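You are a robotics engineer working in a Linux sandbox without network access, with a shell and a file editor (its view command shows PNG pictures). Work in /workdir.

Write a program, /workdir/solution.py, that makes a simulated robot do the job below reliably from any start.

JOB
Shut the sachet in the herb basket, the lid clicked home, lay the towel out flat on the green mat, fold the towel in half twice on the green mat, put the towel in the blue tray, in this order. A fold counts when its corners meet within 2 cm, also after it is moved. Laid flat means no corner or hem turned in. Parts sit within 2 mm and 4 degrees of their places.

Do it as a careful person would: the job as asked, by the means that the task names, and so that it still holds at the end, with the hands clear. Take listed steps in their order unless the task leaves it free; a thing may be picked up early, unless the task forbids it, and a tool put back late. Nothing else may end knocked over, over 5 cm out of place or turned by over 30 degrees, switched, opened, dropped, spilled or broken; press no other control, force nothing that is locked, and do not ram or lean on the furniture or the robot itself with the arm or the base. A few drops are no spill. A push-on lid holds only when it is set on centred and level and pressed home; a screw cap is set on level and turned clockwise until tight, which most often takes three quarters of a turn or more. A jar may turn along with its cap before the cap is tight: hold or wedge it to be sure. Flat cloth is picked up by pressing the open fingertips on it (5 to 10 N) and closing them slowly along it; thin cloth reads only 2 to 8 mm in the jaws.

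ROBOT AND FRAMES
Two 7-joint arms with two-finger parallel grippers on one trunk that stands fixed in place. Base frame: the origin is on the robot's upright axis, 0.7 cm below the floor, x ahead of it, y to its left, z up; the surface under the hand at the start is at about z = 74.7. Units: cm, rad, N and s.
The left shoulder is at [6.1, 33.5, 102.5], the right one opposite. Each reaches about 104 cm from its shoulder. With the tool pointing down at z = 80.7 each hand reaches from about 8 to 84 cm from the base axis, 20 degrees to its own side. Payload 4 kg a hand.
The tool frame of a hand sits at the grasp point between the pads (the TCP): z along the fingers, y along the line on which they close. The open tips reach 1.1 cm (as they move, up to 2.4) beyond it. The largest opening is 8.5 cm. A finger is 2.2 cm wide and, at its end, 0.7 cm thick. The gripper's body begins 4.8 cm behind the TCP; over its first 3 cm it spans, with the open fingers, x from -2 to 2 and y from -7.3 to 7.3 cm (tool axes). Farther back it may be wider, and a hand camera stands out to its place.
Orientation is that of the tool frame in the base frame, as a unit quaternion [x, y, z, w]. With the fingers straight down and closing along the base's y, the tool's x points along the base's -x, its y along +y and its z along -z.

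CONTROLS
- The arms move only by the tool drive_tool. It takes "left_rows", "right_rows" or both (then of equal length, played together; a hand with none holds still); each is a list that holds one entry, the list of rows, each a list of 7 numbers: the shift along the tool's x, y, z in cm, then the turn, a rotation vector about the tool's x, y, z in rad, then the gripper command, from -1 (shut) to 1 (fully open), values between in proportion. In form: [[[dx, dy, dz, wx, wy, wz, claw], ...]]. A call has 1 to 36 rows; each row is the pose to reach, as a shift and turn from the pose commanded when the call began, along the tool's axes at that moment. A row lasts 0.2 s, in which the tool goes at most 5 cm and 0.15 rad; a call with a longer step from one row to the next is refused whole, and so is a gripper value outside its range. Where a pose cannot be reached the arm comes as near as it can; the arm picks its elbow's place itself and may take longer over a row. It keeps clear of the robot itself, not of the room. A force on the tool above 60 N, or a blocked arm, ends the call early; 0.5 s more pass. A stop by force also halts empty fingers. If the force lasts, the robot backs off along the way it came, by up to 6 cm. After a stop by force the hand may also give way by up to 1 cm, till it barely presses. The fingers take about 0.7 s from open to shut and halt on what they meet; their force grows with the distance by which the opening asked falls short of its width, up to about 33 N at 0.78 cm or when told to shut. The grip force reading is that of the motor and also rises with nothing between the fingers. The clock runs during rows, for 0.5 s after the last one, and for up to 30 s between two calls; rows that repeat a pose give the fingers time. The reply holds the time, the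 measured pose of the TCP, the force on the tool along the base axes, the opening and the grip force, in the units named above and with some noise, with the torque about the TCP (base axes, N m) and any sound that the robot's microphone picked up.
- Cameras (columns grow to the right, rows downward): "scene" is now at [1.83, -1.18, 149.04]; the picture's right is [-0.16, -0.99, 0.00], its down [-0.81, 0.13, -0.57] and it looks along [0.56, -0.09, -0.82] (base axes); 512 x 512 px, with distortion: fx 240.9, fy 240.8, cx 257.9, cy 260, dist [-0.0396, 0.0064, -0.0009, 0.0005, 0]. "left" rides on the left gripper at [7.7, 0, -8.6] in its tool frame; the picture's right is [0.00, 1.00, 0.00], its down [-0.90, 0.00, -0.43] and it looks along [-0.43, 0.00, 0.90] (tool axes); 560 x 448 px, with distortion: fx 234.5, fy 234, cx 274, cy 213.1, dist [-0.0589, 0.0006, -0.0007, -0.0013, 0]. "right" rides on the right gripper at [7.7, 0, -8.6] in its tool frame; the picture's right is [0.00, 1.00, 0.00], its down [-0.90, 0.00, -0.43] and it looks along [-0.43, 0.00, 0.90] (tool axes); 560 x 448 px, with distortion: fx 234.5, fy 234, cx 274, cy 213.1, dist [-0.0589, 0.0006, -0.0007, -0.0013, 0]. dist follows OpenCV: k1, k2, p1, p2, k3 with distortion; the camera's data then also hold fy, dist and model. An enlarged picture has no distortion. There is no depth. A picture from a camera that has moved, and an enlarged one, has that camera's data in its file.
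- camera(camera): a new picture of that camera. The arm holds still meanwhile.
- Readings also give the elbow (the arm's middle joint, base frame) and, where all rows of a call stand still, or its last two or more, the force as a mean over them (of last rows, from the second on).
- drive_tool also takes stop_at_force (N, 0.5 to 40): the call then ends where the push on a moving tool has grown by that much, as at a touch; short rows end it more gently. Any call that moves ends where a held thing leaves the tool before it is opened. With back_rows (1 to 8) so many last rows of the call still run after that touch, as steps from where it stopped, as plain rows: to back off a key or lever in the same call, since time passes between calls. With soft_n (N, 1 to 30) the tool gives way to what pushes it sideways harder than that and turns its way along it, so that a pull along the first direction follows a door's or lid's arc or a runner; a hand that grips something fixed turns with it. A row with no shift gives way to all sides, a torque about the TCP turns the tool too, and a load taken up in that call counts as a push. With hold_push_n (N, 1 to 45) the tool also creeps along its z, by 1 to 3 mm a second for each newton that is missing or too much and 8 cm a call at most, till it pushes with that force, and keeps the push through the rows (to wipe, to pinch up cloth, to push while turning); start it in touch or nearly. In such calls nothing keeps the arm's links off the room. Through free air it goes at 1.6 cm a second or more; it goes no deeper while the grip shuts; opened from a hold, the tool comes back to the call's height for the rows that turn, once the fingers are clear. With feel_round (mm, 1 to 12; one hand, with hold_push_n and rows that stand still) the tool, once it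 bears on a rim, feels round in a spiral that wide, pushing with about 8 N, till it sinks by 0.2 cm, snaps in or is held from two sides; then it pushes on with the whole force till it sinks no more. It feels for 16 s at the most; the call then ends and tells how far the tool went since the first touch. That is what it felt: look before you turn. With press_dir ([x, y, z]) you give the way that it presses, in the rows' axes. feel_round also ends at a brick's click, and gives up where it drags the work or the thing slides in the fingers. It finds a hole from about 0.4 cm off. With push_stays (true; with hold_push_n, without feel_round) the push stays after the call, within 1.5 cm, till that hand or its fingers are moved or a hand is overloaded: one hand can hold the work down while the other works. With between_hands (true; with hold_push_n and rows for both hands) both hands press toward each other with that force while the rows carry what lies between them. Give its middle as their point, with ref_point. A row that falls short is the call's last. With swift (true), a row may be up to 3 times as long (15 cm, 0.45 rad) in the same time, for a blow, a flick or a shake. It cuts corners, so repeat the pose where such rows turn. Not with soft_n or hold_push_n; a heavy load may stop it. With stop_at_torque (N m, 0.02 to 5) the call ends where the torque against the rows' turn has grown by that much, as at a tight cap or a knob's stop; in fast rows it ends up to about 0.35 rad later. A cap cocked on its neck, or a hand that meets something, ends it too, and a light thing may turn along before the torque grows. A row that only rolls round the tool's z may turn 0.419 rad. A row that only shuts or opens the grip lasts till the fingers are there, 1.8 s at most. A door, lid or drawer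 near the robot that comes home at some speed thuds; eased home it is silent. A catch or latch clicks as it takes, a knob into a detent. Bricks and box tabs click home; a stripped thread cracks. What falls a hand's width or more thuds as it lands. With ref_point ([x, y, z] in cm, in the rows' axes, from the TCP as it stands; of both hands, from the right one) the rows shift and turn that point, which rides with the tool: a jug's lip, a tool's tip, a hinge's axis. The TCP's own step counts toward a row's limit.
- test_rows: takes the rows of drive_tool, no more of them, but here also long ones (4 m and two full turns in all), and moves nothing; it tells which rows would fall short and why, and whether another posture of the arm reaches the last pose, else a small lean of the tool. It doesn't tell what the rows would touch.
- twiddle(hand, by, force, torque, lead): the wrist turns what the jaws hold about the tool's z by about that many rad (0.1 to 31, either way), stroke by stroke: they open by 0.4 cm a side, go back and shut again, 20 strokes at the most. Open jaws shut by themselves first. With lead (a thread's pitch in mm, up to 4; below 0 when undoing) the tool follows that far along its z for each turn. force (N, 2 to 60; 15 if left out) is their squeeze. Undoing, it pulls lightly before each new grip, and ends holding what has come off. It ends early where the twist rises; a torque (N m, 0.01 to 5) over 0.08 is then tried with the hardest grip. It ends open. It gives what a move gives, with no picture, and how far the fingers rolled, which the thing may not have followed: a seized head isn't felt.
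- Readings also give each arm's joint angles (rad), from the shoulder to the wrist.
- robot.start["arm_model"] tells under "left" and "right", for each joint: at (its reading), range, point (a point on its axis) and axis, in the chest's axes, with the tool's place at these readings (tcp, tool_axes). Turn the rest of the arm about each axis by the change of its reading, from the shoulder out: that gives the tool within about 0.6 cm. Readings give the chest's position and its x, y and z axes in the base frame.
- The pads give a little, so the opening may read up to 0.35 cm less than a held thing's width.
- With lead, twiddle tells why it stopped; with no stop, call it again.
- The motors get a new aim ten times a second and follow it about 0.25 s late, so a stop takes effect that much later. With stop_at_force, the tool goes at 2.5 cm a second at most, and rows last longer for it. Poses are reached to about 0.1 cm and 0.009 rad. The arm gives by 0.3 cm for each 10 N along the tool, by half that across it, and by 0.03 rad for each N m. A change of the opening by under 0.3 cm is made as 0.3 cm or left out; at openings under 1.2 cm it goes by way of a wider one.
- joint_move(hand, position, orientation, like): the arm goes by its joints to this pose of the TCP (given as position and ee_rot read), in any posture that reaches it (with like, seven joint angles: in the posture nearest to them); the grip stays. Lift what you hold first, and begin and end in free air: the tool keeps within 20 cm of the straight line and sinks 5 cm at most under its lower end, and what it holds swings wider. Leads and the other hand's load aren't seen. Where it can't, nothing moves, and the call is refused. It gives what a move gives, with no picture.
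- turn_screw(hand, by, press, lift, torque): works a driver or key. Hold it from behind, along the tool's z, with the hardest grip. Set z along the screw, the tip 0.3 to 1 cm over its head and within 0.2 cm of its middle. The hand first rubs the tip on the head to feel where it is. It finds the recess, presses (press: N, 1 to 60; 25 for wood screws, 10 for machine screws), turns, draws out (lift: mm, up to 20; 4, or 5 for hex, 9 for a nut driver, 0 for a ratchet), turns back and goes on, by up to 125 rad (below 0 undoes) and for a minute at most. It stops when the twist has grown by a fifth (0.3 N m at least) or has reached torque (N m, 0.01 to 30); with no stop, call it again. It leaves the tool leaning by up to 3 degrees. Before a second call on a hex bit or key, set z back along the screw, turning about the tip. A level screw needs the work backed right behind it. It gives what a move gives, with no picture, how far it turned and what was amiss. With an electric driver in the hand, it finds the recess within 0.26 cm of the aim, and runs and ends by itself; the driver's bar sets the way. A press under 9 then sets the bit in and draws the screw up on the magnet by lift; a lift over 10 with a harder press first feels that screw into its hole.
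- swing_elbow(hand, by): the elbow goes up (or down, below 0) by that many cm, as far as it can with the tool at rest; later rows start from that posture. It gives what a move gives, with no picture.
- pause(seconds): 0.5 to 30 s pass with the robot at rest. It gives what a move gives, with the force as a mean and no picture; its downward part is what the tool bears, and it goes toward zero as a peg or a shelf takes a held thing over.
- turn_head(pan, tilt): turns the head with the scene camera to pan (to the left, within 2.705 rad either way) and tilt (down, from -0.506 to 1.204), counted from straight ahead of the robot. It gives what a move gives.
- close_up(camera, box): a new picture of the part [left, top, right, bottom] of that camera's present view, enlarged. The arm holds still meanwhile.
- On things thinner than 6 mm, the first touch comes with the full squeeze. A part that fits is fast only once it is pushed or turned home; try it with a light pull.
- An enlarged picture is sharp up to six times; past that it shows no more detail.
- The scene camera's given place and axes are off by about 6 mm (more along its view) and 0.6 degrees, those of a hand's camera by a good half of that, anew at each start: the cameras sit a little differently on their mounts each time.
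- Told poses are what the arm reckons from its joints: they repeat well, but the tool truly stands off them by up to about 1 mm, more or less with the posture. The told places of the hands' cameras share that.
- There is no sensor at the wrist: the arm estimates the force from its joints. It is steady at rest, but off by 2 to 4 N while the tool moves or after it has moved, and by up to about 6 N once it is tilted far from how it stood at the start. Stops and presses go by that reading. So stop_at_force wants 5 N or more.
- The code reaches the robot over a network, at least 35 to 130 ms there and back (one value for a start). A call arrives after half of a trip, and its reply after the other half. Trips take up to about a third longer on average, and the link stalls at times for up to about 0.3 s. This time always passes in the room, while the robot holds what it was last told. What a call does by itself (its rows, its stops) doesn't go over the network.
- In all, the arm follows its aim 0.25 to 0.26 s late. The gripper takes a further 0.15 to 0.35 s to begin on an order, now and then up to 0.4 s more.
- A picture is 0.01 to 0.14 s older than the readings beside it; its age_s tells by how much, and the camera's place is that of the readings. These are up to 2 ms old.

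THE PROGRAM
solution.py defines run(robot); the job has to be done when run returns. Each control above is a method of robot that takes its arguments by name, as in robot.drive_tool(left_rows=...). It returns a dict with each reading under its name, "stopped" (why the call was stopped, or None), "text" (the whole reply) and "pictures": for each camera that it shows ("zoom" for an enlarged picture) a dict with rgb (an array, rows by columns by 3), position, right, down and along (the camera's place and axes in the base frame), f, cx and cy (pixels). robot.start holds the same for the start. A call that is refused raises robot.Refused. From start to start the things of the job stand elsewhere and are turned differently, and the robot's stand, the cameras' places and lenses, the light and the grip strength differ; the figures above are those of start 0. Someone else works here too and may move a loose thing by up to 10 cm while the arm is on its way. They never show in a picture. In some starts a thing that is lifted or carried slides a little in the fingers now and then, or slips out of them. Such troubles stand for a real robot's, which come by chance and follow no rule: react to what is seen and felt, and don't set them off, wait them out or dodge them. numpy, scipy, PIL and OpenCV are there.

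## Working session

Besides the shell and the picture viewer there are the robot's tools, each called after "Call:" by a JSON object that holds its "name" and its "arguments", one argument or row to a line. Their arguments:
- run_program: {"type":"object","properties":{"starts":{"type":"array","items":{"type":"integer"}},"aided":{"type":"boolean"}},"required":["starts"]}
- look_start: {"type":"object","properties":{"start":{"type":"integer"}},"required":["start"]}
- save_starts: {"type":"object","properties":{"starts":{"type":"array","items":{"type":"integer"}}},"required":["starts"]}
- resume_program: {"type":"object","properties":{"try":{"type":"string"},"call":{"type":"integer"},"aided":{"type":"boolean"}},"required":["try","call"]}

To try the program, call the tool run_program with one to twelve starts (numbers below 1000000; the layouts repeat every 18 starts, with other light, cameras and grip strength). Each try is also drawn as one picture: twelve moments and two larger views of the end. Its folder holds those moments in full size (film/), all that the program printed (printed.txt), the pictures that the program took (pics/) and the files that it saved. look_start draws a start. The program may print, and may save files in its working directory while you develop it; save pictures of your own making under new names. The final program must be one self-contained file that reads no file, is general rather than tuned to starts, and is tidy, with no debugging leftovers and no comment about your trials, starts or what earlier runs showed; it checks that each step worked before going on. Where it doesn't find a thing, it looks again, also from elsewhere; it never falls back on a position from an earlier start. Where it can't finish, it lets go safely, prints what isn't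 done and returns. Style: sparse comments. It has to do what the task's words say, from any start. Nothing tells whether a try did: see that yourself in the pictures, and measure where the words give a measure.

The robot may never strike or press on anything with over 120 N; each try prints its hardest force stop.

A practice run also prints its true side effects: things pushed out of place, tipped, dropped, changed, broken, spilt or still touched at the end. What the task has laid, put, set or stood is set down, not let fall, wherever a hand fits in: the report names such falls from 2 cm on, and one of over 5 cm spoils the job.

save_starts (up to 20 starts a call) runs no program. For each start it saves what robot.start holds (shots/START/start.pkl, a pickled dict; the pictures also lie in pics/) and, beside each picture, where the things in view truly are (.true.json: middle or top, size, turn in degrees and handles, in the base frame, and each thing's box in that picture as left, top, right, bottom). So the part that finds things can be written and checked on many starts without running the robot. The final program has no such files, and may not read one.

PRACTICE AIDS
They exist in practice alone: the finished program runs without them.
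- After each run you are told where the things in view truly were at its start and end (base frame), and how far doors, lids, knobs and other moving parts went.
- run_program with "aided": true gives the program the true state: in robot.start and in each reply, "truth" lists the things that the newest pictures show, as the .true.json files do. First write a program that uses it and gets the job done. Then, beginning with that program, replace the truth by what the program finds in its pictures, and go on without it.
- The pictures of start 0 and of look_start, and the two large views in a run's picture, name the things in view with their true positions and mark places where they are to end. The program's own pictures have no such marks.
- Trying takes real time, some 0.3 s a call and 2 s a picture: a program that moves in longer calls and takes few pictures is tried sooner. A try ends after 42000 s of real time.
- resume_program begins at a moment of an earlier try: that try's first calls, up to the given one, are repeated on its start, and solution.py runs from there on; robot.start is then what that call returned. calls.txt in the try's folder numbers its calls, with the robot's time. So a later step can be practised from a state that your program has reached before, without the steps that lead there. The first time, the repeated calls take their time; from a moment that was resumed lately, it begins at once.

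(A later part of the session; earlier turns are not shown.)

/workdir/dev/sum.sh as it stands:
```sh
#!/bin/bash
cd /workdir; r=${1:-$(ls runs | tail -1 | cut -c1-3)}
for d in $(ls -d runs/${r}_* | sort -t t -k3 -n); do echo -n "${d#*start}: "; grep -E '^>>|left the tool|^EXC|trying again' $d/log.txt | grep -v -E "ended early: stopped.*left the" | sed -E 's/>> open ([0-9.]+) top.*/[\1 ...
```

Call:
{"name": "run_program", "arguments": {
  "starts": [18,19,20,21,4,23,24,7,9,12,14,17],
  "aided": true
}}

```text
start 18: the program ran to its end; ended at 334 s after 168 calls; force stops 0; side effects: none; picture: runs/048_start18/film.png
truly, at the start (base frame, cm): herb sachet middle [60.9, -36.9, 76.1], turned -93.0 degrees; basket lid middle [61.1, -29.1, 75.8], turned -93.0 degrees; towel middle [52.4, 12.3, 76.4], its own corners [[62.6, 17.8, 77.1], [58.8, 6.2, 74.4], [58.5, 8.2, 74.9], [40.7, 23.3, 74.4]], 26% lying open; green mat top [67.2, -9.9, 74.1], turned -93.0 degrees; return tray top [48.0, -36.0, 74.5], turned -93.0 degrees; blue tray middle [48.0, -36.0, 75.8], turned -93.0 degrees; herb basket middle [60.8, -44.3, 76.7], turned -93.0 degrees
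truly, at the end (base frame, cm): basket lid middle [61.3, -44.4, 79.4], turned -93.0 degrees; towel middle [45.5, -34.3, 75.7], its own corners [[54.5, -41.1, 75.3], [54.6, -41.7, 74.8], [53.7, -41.9, 76.8], [55.3, -41.2, 75.6]], 26% lying open; green mat top [67.2, -9.9, 74.1], turned -93.0 degrees; return tray top [48.0, -36.0, 74.5], turned -93.0 degrees; blue tray middle [48.0, -36.0, 75.8], turned -93.0 degrees; herb basket middle [61.3, -44.4, 76.7], turned -90.0 degrees
#45 t=88.3 | R [60.88, -44.42, 81.97] F[-0.61, 0.75, 6.8] o=1.58 g=38.9 the right tool went since the first touch: [0.07, 0.03, -0.01]
#46 t=90.5 | R [61.18, -44.48, 81.6] F[-7.07, 2.74, 34.66] o=1.58 g=39.0 heard: snap
real 811

start 19: the program ran to its end; ended at 396 s after 199 calls; force stops 0; side effects: none; picture: runs/048_start19/film.png
truly, at the start (base frame, cm): herb sachet middle [33.9, -28.2, 76.3], turned 101.0 degrees; basket lid middle [35.7, -35.8, 76.1], turned 101.0 degrees; towel middle [43.0, 25.1, 76.4], its own corners [[53.8, 22.5, 74.7], [47.9, 16.4, 74.6], [45.1, 18.1, 76.2], [43.7, 36.5, 74.6]], 27% lying open; green mat top [61.9, -2.5, 74.3], turned -92.0 degrees; return tray top [46.7, -25.9, 74.7], turned 101.0 degrees; blue tray middle [46.7, -25.9, 76.1], turned 101.0 degrees; herb basket middle [32.3, -21.0, 76.9], turned 101.0 degrees
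truly, at the end (base frame, cm): basket lid middle [31.1, -21.0, 79.7], turned 100.0 degrees; towel middle [49.2, -27.3, 75.9], its own corners [[38.5, -22.6, 75.5], [38.9, -22.7, 75.0], [39.4, -22.1, 76.8], [37.9, -23.2, 75.6]], 26% lying open; green mat top [61.9, -2.5, 74.3], turned -92.0 degrees; return tray top [46.7, -25.9, 74.7], turned 101.0 degrees; herb basket middle [31.1, -21.0, 76.9], turned 99.0 degrees; blue tray middle [46.7, -25.9, 76.1], turned 101.0 degrees; pump head middle [54.6, -80.0, 81.1], turned -92.0 degrees
#45 t=77.0 | R [32.45, -21.1, 82.12] F[-1.91, -0.27, 19.23] o=1.55 g=36.4 heard: snap
the towel isn't in the fingers; trying again
real 1084

start 20: the program ran to its end; ended at 347 s after 175 calls; force stops 0; side effects: none; picture: runs/048_start20/film.png
truly, at the start (base frame, cm): herb sachet middle [55.7, -39.2, 76.8], turned -91.0 degrees; basket lid middle [55.6, -31.4, 76.5], turned -91.0 degrees; towel middle [41.4, 19.9, 76.9], its own corners [[53.0, 18.3, 75.2], [46.6, 11.0, 75.1], [43.9, 13.1, 77.6], [40.5, 34.1, 75.1]], 27% lying open; green mat top [61.2, -12.0, 74.8], turned -91.0 degrees; return tray top [42.7, -38.6, 75.2], turned -91.0 degrees; blue tray middle [42.7, -38.6, 76.5], turned -91.0 degrees; herb basket middle [55.7, -46.6, 77.4], turned -91.0 degrees
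truly, at the end (base frame, cm): basket lid middle [55.9, -46.7, 80.2], turned -91.0 degrees; towel middle [40.1, -36.1, 76.4], its own corners [[47.9, -44.4, 77.8], [49.4, -43.8, 76.1], [48.1, -43.3, 76.0], [48.1, -44.4, 75.5]], 27% lying open; green mat top [61.2, -12.0, 74.8], turned -91.0 degrees; return tray top [42.7, -38.7, 75.2], turned -91.0 degrees; blue tray middle [42.7, -38.7, 76.5], turned -91.0 degrees; herb basket middle [55.9, -46.7, 77.4], turned -91.0 degrees
#45 t=75.7 | R [55.67, -46.65, 82.6] F[-4.64, 0.4, 18.67] o=1.59 g=38.5 heard: snap
real 972

start 21: the program ran to its end; ended at 566 s after 278 calls; force stops 0; side effects: none; picture: runs/048_start21/film.png
truly, at the start (base frame, cm): herb sachet middle [73.7, -30.9, 75.1], turned -76.0 degrees; basket lid middle [71.6, -23.4, 74.8], turned -76.0 degrees; towel middle [51.8, 21.3, 75.2], its own corners [[63.2, 22.2, 73.4], [58.4, 14.3, 73.4], [55.8, 15.3, 75.0], [49.5, 33.4, 73.3]], 27% lying open; green mat top [71.9, -3.2, 73.1], turned -76.0 degrees; return tray top [61.0, -33.8, 73.5], turned -76.0 degrees
truly, at the end (base frame, cm): basket lid middle [76.1, -38.1, 78.4], turned -76.0 degrees; towel middle [57.1, -32.6, 74.6], its own corners [[67.7, -36.8, 73.9], [66.7, -37.0, 73.7], [67.2, -37.9, 75.8], [67.9, -37.4, 74.3]], 26% lying open; green mat top [71.9, -3.2, 73.1], turned -76.0 degrees; return tray top [61.0, -33.8, 73.5], turned -76.0 degrees; blue tray middle [61.0, -33.8, 74.8], turned -76.0 degrees
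#45 t=74.4 | R [75.86, -38.05, 80.95] F[-3.8, -1.0, 17.21] o=1.6 g=29.7 heard: snap
the towel isn't in the fingers; trying again
the towel isn't in the fingers; trying again
real 1588

start 4: the program ran to its end; ended at 741 s after 362 calls; force stops 0; side effects: none; picture: runs/048_start4/film.png
truly, at the start (base frame, cm): herb sachet middle [60.4, -33.5, 76.7], turned -103.0 degrees; basket lid middle [62.0, -25.9, 76.4], turned -103.0 degrees; towel middle [59.0, 21.9, 77.0], its own corners [[70.1, 23.7, 77.0], [65.2, 14.4, 75.0], [65.2, 15.7, 75.5], [53.0, 33.9, 75.0]], 25% lying open; green mat top [71.5, -8.1, 74.7], turned -103.0 degrees; return tray top [47.8, -30.3, 75.1], turned -103.0 degrees; blue tray middle [47.8, -30.3, 76.4], turned -103.0 degrees; herb basket middle [58.9, -40.8, 77.3], turned -103.0 degrees
truly, at the end (base frame, cm): basket lid middle [59.1, -40.8, 80.0], turned -103.0 degrees; towel middle [44.9, -28.3, 76.3], its own corners [[52.8, -36.7, 75.9], [52.0, -37.2, 75.4], [51.6, -37.2, 77.3], [53.6, -36.6, 76.0]], 26% lying open; green mat top [71.5, -8.1, 74.7], turned -103.0 degrees; return tray top [47.8, -30.3, 75.1], turned -103.0 degrees; blue tray middle [47.8, -30.3, 76.4], turned -103.0 degrees; herb basket middle [59.1, -40.8, 77.3], turned -103.0 degrees; knurled nut middle [50.7, -78.8, 83.8], turned -103.0 degrees; pump head middle [49.7, -82.9, 81.5], turned -103.0 degrees
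#47 t=77.0 | R [58.96, -40.77, 82.24] F[-2.09, -1.99, 17.67] o=1.61 g=21.9 heard: snap
the towel doesn't lie flat yet; trying again
the towel isn't in the fingers; trying again
the towel isn't in the fingers; trying again
the towel isn't where it was; trying again
real 2008

start 23: the program ran to its end; ended at 456 s after 232 calls; force stops 0; side effects: none; picture: runs/048_start23/film.png
truly, at the start (base frame, cm): herb sachet middle [65.0, -36.1, 76.5], turned -7.0 degrees; basket lid middle [57.3, -35.3, 76.3], turned -7.0 degrees; towel middle [41.6, 4.1, 76.8], its own corners [[51.3, 8.1, 75.5], [48.9, -1.1, 74.8], [48.0, 0.7, 77.6], [35.2, 16.4, 75.2]], 24% lying open; green mat top [70.6, -17.7, 74.5], turned -76.0 degrees; return tray top [63.2, -48.9, 74.9], turned -7.0 degrees; blue tray middle [63.2, -48.9, 76.3], turned -7.0 degrees; herb basket middle [72.4, -36.8, 77.1], turned -7.0 degrees
truly, at the end (base frame, cm): basket lid middle [72.6, -36.7, 79.9], turned -7.0 degrees; towel middle [58.8, -51.3, 76.1], its own corners [[50.2, -58.4, 77.2], [50.5, -60.1, 76.2], [50.6, -59.2, 75.8], [50.4, -59.1, 75.2]], 26% lying open; green mat top [70.6, -17.7, 74.5], turned -76.0 degrees; return tray top [63.2, -48.9, 74.9], turned -7.0 degrees; blue tray middle [63.2, -48.9, 76.3], turned -7.0 degrees
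#45 t=74.9 | R [72.52, -36.75, 82.35] F[-5.17, 0.15, 16.86] o=1.6 g=30.2 heard: snap
the towel isn't in the fingers; trying again
real 1262

start 24: the program ran to its end; ended at 327 s after 175 calls; force stops 0; side effects: none; picture: runs/048_start24/film.png
truly, at the start (base frame, cm): herb sachet middle [46.9, -44.9, 75.4], turned 144.0 degrees; basket lid middle [53.3, -49.3, 75.1], turned 144.0 degrees; towel middle [44.7, 14.6, 75.5], its own corners [[56.0, 16.6, 73.7], [50.7, 7.1, 73.7], [49.8, 9.5, 76.7], [41.0, 28.4, 73.7]], 27% lying open; green mat top [67.0, -8.7, 73.4], turned -84.0 degrees; return tray top [54.9, -34.6, 73.8], turned 144.0 degrees; blue tray middle [54.9, -34.6, 75.1], turned 144.0 degrees; herb basket middle [40.8, -40.6, 76.0], turned 144.0 degrees
truly, at the end (base frame, cm): basket lid middle [40.1, -40.7, 78.7], turned 139.0 degrees; towel middle [57.9, -33.2, 74.9], its own corners [[47.7, -37.2, 76.5], [46.7, -38.1, 74.8], [47.2, -37.7, 74.4], [47.7, -37.1, 74.0]], 26% lying open; green mat top [67.0, -8.7, 73.4], turned -84.0 degrees; return tray top [54.9, -34.6, 73.8], turned 144.0 degrees; herb basket middle [40.1, -40.7, 76.0], turned 144.0 degrees; blue tray middle [54.9, -34.6, 75.1], turned 144.0 degrees
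#45 t=91.1 | R [40.91, -40.53, 81.7] F[-0.01, 0.39, 7.0] o=1.55 g=23.9 the right tool went since the first touch: [0.02, 0.09, 0.0]
#46 t=93.3 | R [41.04, -40.52, 80.91] F[-4.55, -1.0, 35.27] o=1.55 g=24.1 heard: snap
real 862

start 7: the program ran to its end; ended at 470 s after 257 calls; force stops 0; side effects: none; picture: runs/048_start7/film.png
truly, at the start (base frame, cm): herb sachet middle [67.3, -38.3, 76.3], turned -97.0 degrees; basket lid middle [68.0, -30.5, 76.1], turned -97.0 degrees; towel middle [52.1, 21.5, 76.6], its own corners [[63.2, 23.1, 74.6], [58.0, 14.1, 74.6], [57.4, 16.6, 79.3], [47.1, 34.4, 74.6]], 26% lying open; green mat top [67.0, -8.7, 74.3], turned -85.0 degrees; return tray top [54.4, -36.5, 74.7], turned -97.0 degrees; blue tray middle [54.4, -36.5, 76.1], turned -97.0 degrees; herb basket middle [66.6, -45.6, 76.9], turned -97.0 degrees
truly, at the end (base frame, cm): basket lid middle [66.9, -45.7, 79.7], turned -96.0 degrees; towel middle [51.8, -34.0, 75.9], its own corners [[60.0, -42.2, 75.8], [59.9, -42.1, 75.0], [59.4, -42.0, 77.1], [61.1, -41.8, 75.7]], 26% lying open; green mat top [67.0, -8.7, 74.3], turned -85.0 degrees; return tray top [54.4, -36.5, 74.7], turned -97.0 degrees; blue tray middle [54.4, -36.5, 76.1], turned -97.0 degrees; herb basket middle [66.9, -45.7, 76.9], turned -96.0 degrees
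#45 t=72.0 | R [66.88, -45.68, 82.0] F[-4.0, 1.51, 16.66] o=1.6 g=32.1 heard: snap
the towel isn't in the fingers; trying again
#128 t=229.5 | L [37.33, 27.98, 104.93] F[-0.8, 0.0, 1.8] o=0.0 g=26.0 | R [34.06, -4.56, 104.92] F[-0.5, -0.4, 0.0] o=0.49 g=31.9 stopped in row 14 (left hand): the held thing left the tool
a move ended early: stopped in row 14 (left hand): the held thing left the tool; the commanded pose is now the measured one; trying again
the towel isn't in the fingers; trying again
real 1328

start 9: the program ran to its end; ended at 347 s after 178 calls; force stops 0; side effects: none; picture: runs/048_start9/film.png
truly, at the start (base frame, cm): herb sachet middle [56.3, -37.8, 76.4], turned -93.0 degrees; basket lid middle [56.5, -30.0, 76.2], turned -93.0 degrees; towel middle [41.2, 14.7, 76.7], its own corners [[52.4, 13.2, 74.7], [46.4, 6.3, 74.7], [44.7, 8.3, 76.9], [40.6, 27.6, 74.7]], 26% lying open; green mat top [62.9, -10.9, 74.4], turned -93.0 degrees; return tray top [43.3, -36.7, 74.8], turned -93.0 degrees; blue tray middle [43.3, -36.7, 76.2], turned -93.0 degrees; herb basket middle [56.0, -45.2, 77.0], turned -93.0 degrees
truly, at the end (base frame, cm): basket lid middle [56.3, -45.3, 79.8], turned -93.0 degrees; towel middle [40.4, -35.1, 76.1], its own corners [[48.9, -42.7, 77.2], [50.4, -41.8, 75.3], [49.2, -42.3, 75.5], [49.3, -41.8, 75.1]], 26% lying open; green mat top [62.9, -10.9, 74.4], turned -93.0 degrees; return tray top [43.3, -36.7, 74.8], turned -93.0 degrees; blue tray middle [43.3, -36.7, 76.2], turned -93.0 degrees; herb basket middle [56.3, -45.3, 77.0], turned -93.0 degrees
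#47 t=76.3 | R [56.19, -45.28, 82.26] F[-4.3, -0.58, 18.68] o=1.6 g=32.5 heard: snap
real 927

start 12: the program ran to its end; ended at 447 s after 221 calls; force stops 0; side effects: none; picture: runs/048_start12/film.png
truly, at the start (base frame, cm): herb sachet middle [56.0, -35.4, 75.9], turned -88.0 degrees; basket lid middle [55.5, -27.6, 75.7], turned -88.0 degrees; towel middle [43.5, 17.4, 76.1], its own corners [[55.0, 16.8, 74.2], [48.9, 9.2, 74.2], [47.0, 11.0, 76.3], [42.7, 30.1, 74.2]], 27% lying open; green mat top [60.1, -7.9, 74.0], turned -88.0 degrees; return tray top [43.0, -35.5, 74.3], turned -88.0 degrees; blue tray middle [43.0, -35.5, 75.7], turned -88.0 degrees; herb basket middle [56.5, -42.7, 76.5], turned -88.0 degrees
truly, at the end (base frame, cm): basket lid middle [56.9, -43.1, 79.3], turned -79.0 degrees; towel middle [40.1, -31.8, 75.5], its own corners [[30.4, -25.5, 75.0], [31.1, -25.2, 74.6], [31.1, -25.4, 76.9], [30.0, -25.0, 75.4]], 26% lying open; green mat top [60.1, -7.9, 74.0], turned -88.0 degrees; return tray top [43.0, -35.5, 74.3], turned -88.0 degrees; blue tray middle [43.0, -35.5, 75.7], turned -88.0 degrees; herb basket middle [56.9, -43.1, 76.5], turned -84.0 degrees
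#45 t=82.5 | R [56.91, -43.19, 81.64] F[-0.48, 0.42, 8.17] o=1.56 g=40.7 the right tool went since the first touch: [0.41, -0.23, -0.29] heard: snap stopped in row 8 (right hand): it sank and bears again, or is held from two sides
real 1253

start 14: the program ran to its end; ended at 469 s after 246 calls; force stops 0; side effects: none; picture: runs/048_start14/film.png
truly, at the start (base frame, cm): herb sachet middle [60.2, -30.2, 75.5], turned -85.0 degrees; basket lid middle [59.3, -22.4, 75.3], turned -85.0 degrees; towel middle [38.9, 26.6, 75.7], its own corners [[48.9, 31.5, 76.9], [45.5, 20.4, 73.8], [45.3, 23.4, 75.3], [30.2, 37.5, 74.0]], 26% lying open; green mat top [62.9, -2.5, 73.5], turned -85.0 degrees; return tray top [47.2, -31.0, 73.9], turned -85.0 degrees; blue tray middle [47.2, -31.0, 75.3], turned -85.0 degrees; herb basket middle [61.0, -37.5, 76.1], turned -85.0 degrees
truly, at the end (base frame, cm): basket lid middle [61.4, -37.5, 78.9], turned -85.0 degrees; towel middle [44.1, -27.3, 75.1], its own corners [[34.8, -21.6, 74.2], [34.0, -22.2, 74.4], [33.7, -21.3, 74.6], [34.6, -21.7, 75.8]], 26% lying open; green mat top [62.9, -2.5, 73.5], turned -85.0 degrees; return tray top [47.2, -31.0, 73.9], turned -85.0 degrees; blue tray middle [47.2, -31.0, 75.3], turned -85.0 degrees; herb basket middle [61.4, -37.5, 76.1], turned -85.0 degrees
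#51 t=80.7 | R [61.17, -37.49, 81.27] F[-3.56, 0.58, 18.48] o=1.6 g=39.8 heard: snap
the towel doesn't lie flat yet; trying again
real 1371

start 17: the program ran to its end; ended at 361 s after 198 calls; force stops 0; side effects: none; picture: runs/048_start17/film.png
truly, at the start (base frame, cm): herb sachet middle [58.0, -36.5, 76.0], turned -94.0 degrees; basket lid middle [58.3, -28.7, 75.7], turned -94.0 degrees; towel middle [49.4, 24.0, 76.1], its own corners [[59.6, 21.3, 74.3], [54.1, 15.3, 74.3], [52.5, 17.2, 77.4], [48.8, 38.1, 74.2]], 27% lying open; green mat top [65.0, -9.7, 74.0], turned -94.0 degrees; return tray top [45.0, -35.3, 74.4], turned -94.0 degrees; blue tray middle [45.0, -35.3, 75.7], turned -94.0 degrees; herb basket middle [57.6, -43.9, 76.6], turned -94.0 degrees
truly, at the end (base frame, cm): basket lid middle [58.0, -44.0, 79.3], turned -99.0 degrees; towel middle [42.0, -32.9, 75.5], its own corners [[49.9, -41.0, 76.8], [51.7, -40.2, 75.2], [51.0, -39.8, 74.9], [50.0, -40.5, 74.6]], 26% lying open; green mat top [65.0, -9.7, 74.0], turned -94.0 degrees; return tray top [45.0, -35.3, 74.4], turned -94.0 degrees; blue tray middle [45.0, -35.3, 75.7], turned -94.0 degrees; herb basket middle [58.0, -44.0, 76.6], turned -94.0 degrees
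the lid isn't in the fingers; trying again
#55 t=81.4 | R [57.77, -44.01, 81.59] F[-2.53, 1.03, 17.32] o=1.6 g=20.9 heard: snap
the towel isn't in the fingers; trying again
real 946
```

```bash
cd /workdir && dev/sum.sh
```

```text
4: [0.25] l3 [0.45] l3 r0 [0.49] l3 r0 [0.51] l1 [0.45] l1 r3+3.9 [0.56] l0 r3+4.5 [0.51] l1 [0.49] l1 r3+6.8 the towel doesn't lie flat yet; trying again [0.54] l0 [0.51] l0 r2 EMPTY [0.51] l2 [0.39] l0+2.0 EMPTY [0.4] MOVED [0.4] l0 [0.35] l2 [0.4] l2 r0 [0.68] l2 r1 [0.99] o 0.36 0.43 F1 (0.7 0.4 1.6)(0.9 0.2 2.2) top 2.7 [40.3 15.5] o 0.79 F2 (0.2 0.2 0.6)(0.7 0.9 0.7)(-0.0 -0.7 1.9) max 1.7 top 3.9 [20.5 15.8] J (0.2 0.1)(0.7 0.9)(-0.1 -0.7) 1.7 J (0.2 -0.0)(0.8 0.5)(-0.2 -0.7) 1.6 o 1.51 J (0.7 0.7)(0.9 1.4)(-0.1 -0.5) 2.2 J (0.7 0.7)(1.0 1.4)(-0.1 -0.4) 2.1 T (0.6 0.7 0.5)(0.9 1.5 0.6)(-0.1 -0.4 1.9) max 2.1 top 4.0 [20.8 15.5] 
7: [0.26] l0+3.3 [0.49] l0 r2 EMPTY [0.49] l0 r2 [0.57] l0 r3 [0.84] l1 r2 SLIP [0.23] l0 [0.5] l0 r2 EMPTY [0.5] l2+3.8 [0.52] l2 r1 [1.0] o 0.56 0.43 F1 (0.1 0.4 1.6)(0.4 -0.2 2.3) top 2.9 [41.2 15.7] o 0.72 F2 (-0.4 -0.3 0.8)(0.2 0.9 1.0)(0.1 -0.5 2.0) max 1.4 top 4.2 [21. 16.5] J (-0.4 -0.3)(0.2 0.9)(0.2 -0.5) 1.4 J (-0.4 -0.3)(0.2 0.8)(0.1 -0.5) 1.3 o 1.48 J (0.0 0.2)(0.3 1.2)(0.1 -0.5) 1.7 J (-0.1 0.1)(0.4 1.2)(0.0 -0.5) 1.7 T (-0.1 0.1 0.8)(0.5 1.1 0.7)(0.0 -0.5 2.1) max 1.7 top 4.0 [21.3 15.7] 
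9: [0.26] l2+9.5 [0.44] l0 [0.51] l0 r2 [0.64] l0 r3 [0.99] o 0.39 0.48 F1 (1.3 0.6 1.9)(-0.4 0.3 1.5) top 2.6 [39.8 15.3] o 0.73 F2 (-0.5 0.3 0.5)(0.1 1.5 0.8)(-0.6 0.1 2.4) max 1.6 top 3.7 [20.8 15.8] J (-0.5 0.3)(0.1 1.5)(-0.6 0.0) 1.6 J (-0.6 0.2)(0.1 1.1)(-0.6 -0.1) 1.3 o 1.43 J (-0.5 0.0)(-0.0 1.2)(-0.9 -0.3) 1.8 J (-0.5 -0.1)(0.1 1.1)(-0.9 -0.3) 1.7 T (-0.5 -0.1 0.4)(0.1 1.1 0.2)(-0.9 -0.3 2.1) max 1.7 top 3.5 [20.4 16.2] 
12: [0.27] l2+9.2 [0.48] l2 r0 [0.62] l2 [0.48] l2 r0 [0.59] l2 r0+7.6 [0.6] l2 r1 [0.93] l3 r0 [1.0] o 0.51 0.44 F1 (0.1 0.5 1.5)(0.8 0.4 2.5) top 2.7 [40.5 15.4] o 0.92 F2 (0.1 0.5 0.6)(0.1 1.0 1.1)(0.1 -0.2 1.9) max 1.2 top 3.9 [20.3 15.5] J (0.1 0.5)(0.1 1.0)(0.1 -0.2) 1.2 J (0.1 0.3)(0.0 0.8)(0.1 -0.3) 1.1 o 1.33 J (0.3 0.7)(-0.3 1.1)(0.2 -0.1) 1.3 J (0.3 0.7)(-0.2 1.1)(0.2 0.0) 1.2 T (0.3 0.7 0.4)(-0.2 1.1 0.8)(0.2 -0.0 2.3) max 1.2 top 4.2 [19.8 15.1] 
14: [0.26] l3 [0.48] l1 [0.43] l3 [0.36] l1+5.2 [0.27] l2 [0.28] l3 [0.34] l3 r1+3.1 [0.68] l3 r0 the towel doesn't lie flat yet; trying again [1.0] o 0.4 0.52 F1 (-0.2 0.9 1.6)(0.1 -0.0 0.9) top 2.5 [40.8 15.7] o 0.65 F2 (0.2 0.2 0.6)(-0.5 0.7 1.0)(-0.0 -0.4 1.8) max 1.2 top 4.2 [20.4 15.5] J (0.2 0.2)(-0.5 0.7)(-0.1 -0.4) 1.2 J (0.2 0.3)(-0.5 0.7)(-0.1 -0.3) 1.0 o 1.37 J (0.5 0.8)(-0.5 1.0)(-0.0 0.2) 1.1 J (0.5 0.9)(-0.4 1.1)(0.1 0.2) 1.1 T (0.5 0.9 0.2)(-0.5 1.0 0.4)(0.1 0.2 1.6) max 1.1 top 4.1 [20.3 15.2] 
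17: the lid isn't in the fingers; trying again [0.27] l2+9.0 [0.4] l0 [0.51] l0 r2 EMPTY [0.52] l0+4.5 r2 [0.6] l0 r3 [1.0] o 0.43 0.47 F1 (1.0 0.7 2.5)(0.4 0.7 1.2) top 2.8 [39.8 15. ] o 0.74 F2 (0.3 0.7 0.5)(0.2 1.3 1.0)(-0.1 -0.4 2.5) max 1.7 top 3.5 [20.5 15.2] J (0.3 0.7)(0.3 1.3)(-0.1 -0.4) 1.7 J (0.4 0.6)(0.2 0.9)(-0.2 -0.3) 1.2 o 1.6 J (0.6 1.0)(0.2 1.8)(-0.5 -0.1) 2.0 J (0.8 0.9)(0.4 1.7)(-0.5 -0.1) 2.0 T (0.8 1.0 0.3)(0.4 1.7 0.6)(-0.5 -0.1 2.2) max 2.0 top 4.0 [21. 15.6] 
18: [0.26] l3 [0.42] l3 r0 [0.97] l2 r1 [1.0] o 0.5 0.58 F1 (0.3 0.6 0.9)(1.0 -0.1 2.5) top 2.9 [40.3 15.4] o 0.68 F2 (0.3 -0.1 0.8)(0.2 0.6 1.3)(-0.2 -0.9 2.0) max 1.5 top 4.3 [20.5 16.1] J (0.3 -0.1)(0.1 0.6)(-0.1 -0.9) 1.5 J (0.3 -0.0)(0.1 0.6)(-0.1 -0.8) 1.4 o 1.33 J (0.6 -0.2)(0.5 0.7)(-0.2 -1.0) 1.8 J (0.6 -0.1)(0.5 0.7)(-0.2 -0.9) 1.7 T (0.6 -0.2 0.5)(0.6 0.6 0.8)(-0.3 -0.9 2.0) max 1.7 top 4.5 [21.3 16. ] 
19: [0.27] l2+9.8 [0.35] l0 [0.47] l0 r2 EMPTY [0.47] l2 [0.37] l2 r0 [0.68] l2 r1+2.1 [0.99] o 0.4 0.44 F1 (0.4 0.9 1.6)(0.1 0.6 1.7) top 2.2 [39.8 15.1] o 0.92 F2 (-0.3 0.6 0.7)(0.5 1.5 0.6)(-0.1 -0.1 1.8) max 1.7 top 3.9 [20.4 15.5] J (-0.3 0.6)(0.6 1.4)(-0.1 -0.1) 1.7 J (-0.3 0.4)(0.6 1.0)(-0.1 -0.2) 1.4 o 1.28 J (-0.3 0.4)(0.3 1.2)(-0.4 -0.6) 1.9 J (-0.2 0.4)(0.3 1.1)(-0.5 -0.6) 1.9 T (-0.2 0.4 0.5)(0.3 1.1 0.6)(-0.5 -0.6 1.8) max 1.9 top 4.0 [20.3 15.3] 
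20: [0.27] l2+9.8 [0.42] l0 [0.37] l0 r2 [0.67] l0 r3 [1.0] o 0.41 0.48 F1 (1.0 0.4 2.3)(0.9 -0.4 1.1) top 2.6 [39.8 15.7] o 0.67 F2 (0.9 -0.4 0.5)(0.7 1.4 0.7)(0.2 -0.1 2.2) max 1.8 top 4.2 [20.7 16.2] J (0.9 -0.3)(0.6 1.5)(0.2 -0.1) 1.8 J (1.0 -0.3)(0.7 1.2)(0.2 0.0) 1.5 o 1.44 J (1.0 -0.0)(0.5 1.3)(-0.0 -0.2) 1.6 J (1.1 -0.0)(0.6 1.3)(-0.0 -0.2) 1.6 T (1.1 -0.1 0.5)(0.8 1.2 0.6)(-0.0 -0.2 2.3) max 1.6 top 4.2 [21. 15.8] 
21: [0.27] l2+10.1 [0.41] l0 [0.49] l0 r2+3.7 EMPTY [0.48] l2+3.3 [0.43] l2+5.3 r0 [0.56] l2 [0.39] l2 r0+3.5 EMPTY [0.39] l2 [0.45] l2 r0+3.5 [0.61] l2 r1 [0.85] l3 r0 [1.0] o 0.38 0.64 F1 (0.0 1.0 1.4)(0.5 0.3 2.5) top 2.8 [40.7 15.3] o 0.99 F2 (-0.2 0.4 0.7)(-0.4 0.6 1.3)(-0.3 -0.4 2.2) max 1.0 top 4.0 [20.5 15.4] J (-0.2 0.4)(-0.4 0.6)(-0.3 -0.4) 1.0 J (-0.1 0.2)(-0.4 0.4)(-0.3 -0.3) 0.7 o 1.41 J (-0.2 1.1)(-0.6 1.1)(-1.0 0.3) 1.2 J (-0.1 1.0)(-0.7 1.1)(-1.0 0.3) 1.3 T (-0.0 1.0 0.2)(-0.7 1.1 0.6)(-1.0 0.3 2.1) max 1.3 top 4.2 [21.5 16.7] 
23: [0.24] l0 [0.33] l2 [0.45] l2 r0 EMPTY [0.45] l0 [0.46] l0 r2 [0.64] l0 [0.48] l0 r2 [0.59] l0 r3 [1.0] o 0.4 0.43 F1 (1.0 0.6 2.1)(0.1 0.3 1.5) top 2.5 [40.3 15.7] o 0.85 F2 (-0.1 0.4 0.6)(0.2 1.1 1.3)(0.1 -0.5 2.2) max 1.6 top 4.4 [20.8 16.1] J (-0.1 0.4)(0.2 1.1)(0.2 -0.5) 1.6 J (0.0 0.2)(0.3 0.8)(0.1 -0.5) 1.3 o 1.57 J (0.2 0.2)(-0.1 1.1)(-0.3 -0.7) 1.8 J (0.2 0.1)(0.2 1.0)(-0.3 -0.7) 1.7 T (0.2 0.1 0.6)(0.2 1.0 1.0)(-0.3 -0.7 2.0) max 1.7 top 3.9 [21.2 15.8] 
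24: [0.27] l0+4.4 [0.43] l0+5.1 r2 [0.61] l0 r3 [0.9] l1 r2 [1.0] o 0.44 0.44 F1 (-0.3 0.7 1.8)(-0.0 0.5 1.1) top 2.3 [40.6 15.4] o 1.15 F2 (-0.0 0.5 0.5)(-0.1 1.1 1.2)(0.5 -0.1 2.8) max 1.4 top 3.8 [20.3 15.8] J (-0.1 0.5)(-0.1 1.1)(0.5 -0.1) 1.4 J (-0.1 0.4)(-0.1 0.8)(0.3 -0.0) 0.9 o 1.51 J (-0.0 0.8)(-0.2 1.5)(0.1 0.0) 1.6 J (-0.0 0.8)(-0.2 1.4)(0.1 0.1) 1.4 T (-0.0 0.8 0.4)(-0.2 1.4 0.8)(0.1 0.1 2.5) max 1.4 top 3.8 [20.1 16.3] 
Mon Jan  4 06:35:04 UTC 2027
```

```bash
cd /workdir && wc -l src/*.py && cat src/p1_core.py
```

```text
  282 src/p1_core.py
  213 src/p2_vision.py
  246 src/p3_basket.py
  379 src/p4_towel.py
   14 src/p5_main.py
 1134 total
"""Shuts the sachet in the herb basket, spreads the towel, folds it twice and lays it in the tray.

Lengths are in cm, angles in rad. A tool pose is the vector [x, y, z, yaw, lean x, lean y, opening]:
yaw is the heading of the camera's side, lean the way the fingers point, as an angle from straight down.
"""
import collections
import contextlib
import itertools

import cv2
import numpy as np
from scipy import ndimage
from scipy.optimize import least_squares
from scipy.spatial.transform import Rotation

PI = np.pi
UP = np.array([0.0, 0.0, 1.0])
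SIDE = {"left": 1, "right": -1}
OTHER = {"left": "right", "right": "left"}
UPPER_ARM, FOREARM, HAND = 42.08, 31.43, 30.95
WIDE = 8.5


class Trouble(Exception):
    """A step went wrong and may be tried again."""


def persist(step, recover, times):
    for left in range(times - 1, -1, -1):
        try:
            return step()
        except Trouble as trouble:
            with contextlib.suppress(Trouble):
                recover()
            if not left:
                raise
            print(f"{trouble}; trying again")


def norm(v):
    return float(np.linalg.norm(v))


def unit(v):
    return np.asarray(v, float) / max(norm(v), 1e-9)


def heading(v):
    return float(np.arctan2(v[1], v[0]))


def towards(angle):
    return np.array([np.cos(angle), np.sin(angle)])


def left_of(v):
    return np.array([-v[1], v[0]])


def wrap(angle, period=2 * PI):
    return (angle + period / 2) % period - period / 2


def at(xy, z):
    return np.array([xy[0], xy[1], z], float)


def pose(p, yaw, lean=(0, 0), opening=WIDE):
    return np.array([*p, yaw, *lean, opening], float)


def moved(q, shift=(0, 0, 0), opening=None):
    return np.array([*(q[:3] + shift), *q[3:6], q[6] if opening is None else opening])


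def lean_matrix(lean):
    return Rotation.from_rotvec([lean[1], -lean[0], 0]).as_matrix()


def tool_axes(q):
    c, s = towards(q[3])
    return lean_matrix(q[4:6]) @ np.array([[c, s, 0], [s, -c, 0], [0, 0, -1]])


def tip_length(opening):
    """How far the fingertips reach beyond the TCP."""
    return 1.1 + 0.935 * (np.sqrt(5.715 ** 2 - (opening / 2 - 0.49) ** 2) - 4.3)


def tips_at(p, yaw, lean=(0, 0), opening=0.0):
    """The pose that has the point between the fingertips at p."""
    q = pose(p, yaw, lean, opening)
    return moved(q, -tool_axes(q)[:, 2] * tip_length(opening))


def shoulder(hand):
    return np.array([6.1, 33.5 * SIDE[hand], 102.5])


def outward(hand, p):
    return unit(p[:2] - shoulder(hand)[:2])


def ease(hand, q):
    """Room left to the arm's nearest limit, roughly in rad; below 0 the pose is out of reach."""
    z = tool_axes(q)[:, 2]
    wrist = q[:3] - HAND * z - shoulder(hand)
    d = norm(wrist)
    if not 24.5 < d < 73:
        return min(d - 24.5, 73 - d) / 10
    bend = np.arccos((d * d + FOREARM ** 2 - UPPER_ARM ** 2) / (2 * d * FOREARM))
    slope = np.arcsin(wrist[2] / d) - bend
    forearm = at(unit(wrist[:2]) * np.cos(slope), np.sin(slope))
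    return min(1.9 - np.arccos(np.clip(forearm @ z, -1, 1)), (d - 24.5) / 10, (73 - d) / 10,
               1.25 + SIDE[hand] * heading(wrist), 2.5 - abs(q[3] - heading(wrist)))


def least_lean(hand, points, yaw, lean=(0, 0), level=False):
    """The lean nearest the given one with which the fingertips reach all the points; level keeps both tips level."""
    out = outward(hand, np.mean(points, axis=0))
    if level:
        out = towards(yaw) * np.copysign(1, out @ towards(yaw))
    options = [lean + out * a for a in sorted(np.arange(-0.4, 1.1, 0.04), key=abs)]
    rooms = []
    for option in options:
        rooms.append(min(ease(hand, tips_at(p, yaw, option)) for p in points))
        if rooms[-1] >= 0.08:
            return option
    return options[int(np.argmax(rooms))]


def reaching(hand, p, yaw, lean=(0, 0), opening=0.0):
    return tips_at(p, yaw, least_lean(hand, [p], yaw, lean), opening)


def over_view(q, place):
    """The pose shifted so that the hand's camera looks down on the place as steeply as its view allows."""
    camera, side = q[:3] + tool_axes(q) @ [7.7, 0, -8.6], towards(q[3])
    return moved(q, at(place[:2] + (1.5 + 20 * max(0, -q[4:6] @ side)) * side - camera[:2], 0))


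class View:
    """A picture with its camera."""

    def __init__(self, picture, shift=0.0):
        self.rgb = np.asarray(picture["rgb"], np.uint8)
        self.origin = np.asarray(picture["position"], float) + shift
        self.axes = np.array([picture["right"], picture["down"], picture["along"]], float)
        self.focal = np.array([picture["f"], picture.get("fy") or picture["f"]])
        self.centre = np.array([picture["cx"], picture["cy"]])
        self.dist = np.zeros(5) if picture.get("dist") is None else np.asarray(picture["dist"], float)

    def distort(self, xy):
        k1, k2, p1, p2, k3 = self.dist
        x, y = xy[..., 0], xy[..., 1]
        r2 = np.minimum(x * x + y * y, 4.0)
        g = 1 + r2 * (k1 + r2 * (k2 + r2 * k3))
        return np.stack([x * g + 2 * p1 * x * y + p2 * (r2 + 2 * x * x),
                         y * g + p1 * (r2 + 2 * y * y) + 2 * p2 * x * y], -1)

    def project(self, points):
        c = (np.asarray(points, float) - self.origin) @ self.axes.T
        return self.distort(c[..., :2] / np.maximum(c[..., 2:], 0.1)) * self.focal + self.centre

    def rays(self, pixels):
        seen = (np.asarray(pixels, float) - self.centre) / self.focal
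        xy = seen
        for _ in range(8):
            xy = xy + seen - self.distort(xy)
        return xy @ self.axes[:2] + self.axes[2]

    def on_plane(self, pixels, z):
        rays = self.rays(pixels)
        return self.origin[:2] + rays[..., :2] * (z - self.origin[2]) / np.minimum(rays[..., 2:], -0.02)

    def sample(self, points):
        """Colours at a grid of points; black outside the picture."""
        return cv2.remap(self.rgb, self.project(points).astype(np.float32), None, cv2.INTER_LINEAR)


class Body:
    """The robot's arms and cameras."""

    def __init__(self, robot):
        self.robot = robot
        self.state = robot.start
        self.asked = {hand: WIDE for hand in SIDE}
        self.mount_error = {camera: np.zeros(3) for camera in ("left", "right", "scene")}

    def call(self, control, **arguments):
        try:
            reply = getattr(self.robot, control)(**arguments)
        except self.robot.Refused as refusal:
            raise Trouble(f"{control} was refused: {refusal}")
        if "left_position" in reply:
            self.state = reply
        return reply

    def position(self, hand):
        return np.array(self.state[hand + "_position"], float)

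    def axes(self, hand):
        return Rotation.from_quat(self.state[hand + "_ee_rot"]).as_matrix()

    def opening(self, hand):
        return self.state[hand + "_opening"]

    def joints(self, hand):
        return np.array(self.state[hand + "_joint angles"], float)

    def heard(self, *sounds):
        return any(line.startswith("heard") and sound in line
                   for line in self.state["text"].splitlines() for sound in sounds)

    def tips(self, hand):
        return self.position(hand) + self.axes(hand)[:, 2] * tip_length(self.opening(hand))

    def pose(self, hand):
        p, axes = self.position(hand), self.axes(hand)
        lean = unit(axes[:2, 2]) * np.arccos(np.clip(-axes[2, 2], -1, 1))
        ahead = heading(outward(hand, p - HAND * axes[:, 2]))
        yaw = ahead + wrap(heading(lean_matrix(lean).T @ axes[:, 0]) - ahead)
        return pose(p, yaw, lean, self.asked[hand])

    def drive(self, paths, **options):
        """Plays one pose a row for each hand; tells whether the robot stopped early."""
        for first in range(0, len(next(iter(paths.values()))), 36):
            rows = {}
            for hand, path in paths.items():
                p, back = self.position(hand), self.axes(hand).T
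                part = path[first:first + 36]
                rows[hand + "_rows"] = [[
                    np.r_[back @ (q[:3] - p), Rotation.from_matrix(back @ tool_axes(q)).as_rotvec(),
                          np.clip(2 * q[6] / WIDE - 1, -1, 1)].tolist() for q in part]]
                self.asked[hand] = part[-1][6]
            if self.call("drive_tool", **rows, **options)["stopped"]:
                return True
            for hand, path in paths.items():
                if not options and norm(self.position(hand) - path[first:first + 36][-1][:3]) > 1.5:
                    return True
        return False

    def move(self, ways, step=4.5, **options):
        """Takes the hands through their waypoints together, at most step cm a row."""
        now = {hand: self.pose(hand) for hand in ways}
        paths = {hand: [] for hand in ways}
        for aims in zip(*ways.values()):
            gaps = {hand: aim - now[hand] for hand, aim in zip(ways, aims)}
            n = 1 + int(max(max(norm(g[:3]) / step, (abs(g[3]) + norm(g[4:6])) / 0.14) for g in gaps.values()))
            for hand, gap in gaps.items():
                paths[hand] += [now[hand] + gap * (k + 1) / n for k in range(n)]
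                now[hand] = now[hand] + gap
        stopped = self.drive(paths, **options)
        if options:
            return stopped
        if not self.state["stopped"] and 0.7 < max(norm(self.position(hand) - now[hand][:3]) for hand in now) < 4:
            stopped = self.drive({hand: [(self.pose(hand) + q) / 2, q] for hand, q in now.items()})
        if stopped:
            raise Trouble(f"a move ended early: {self.state['stopped'] or 'out of reach'}")
        return False

    def go(self, hand, *way, **options):
        return self.move({hand: way}, **options)

    def grip(self, opening, *hands):
        self.drive({hand: [moved(self.pose(hand), opening=opening)] for hand in hands})

    def look(self, camera):
        picture = self.call("camera", camera=camera)["pictures"][camera]
        return self.view(camera, picture)

    def view(self, camera, picture):
        error = self.mount_error[camera]
        return View(picture, error if camera == "scene" else self.axes(camera) @ error)

    def zoom(self, camera, view, points):
        """A close-up of the part of the view that holds the points."""
        pixels, size = view.project(points), np.array(view.rgb.shape[1::-1])
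        half = size / 2 * min(1.0, np.max(np.ptp(pixels, axis=0) / size))
        middle = np.clip((pixels.min(axis=0) + pixels.max(axis=0)) / 2, half, size - half)
        box = [int(v) for v in (*(middle - half), *(middle + half))]
        return self.view(camera, self.call("close_up", camera=camera, box=box)["pictures"]["zoom"])
```

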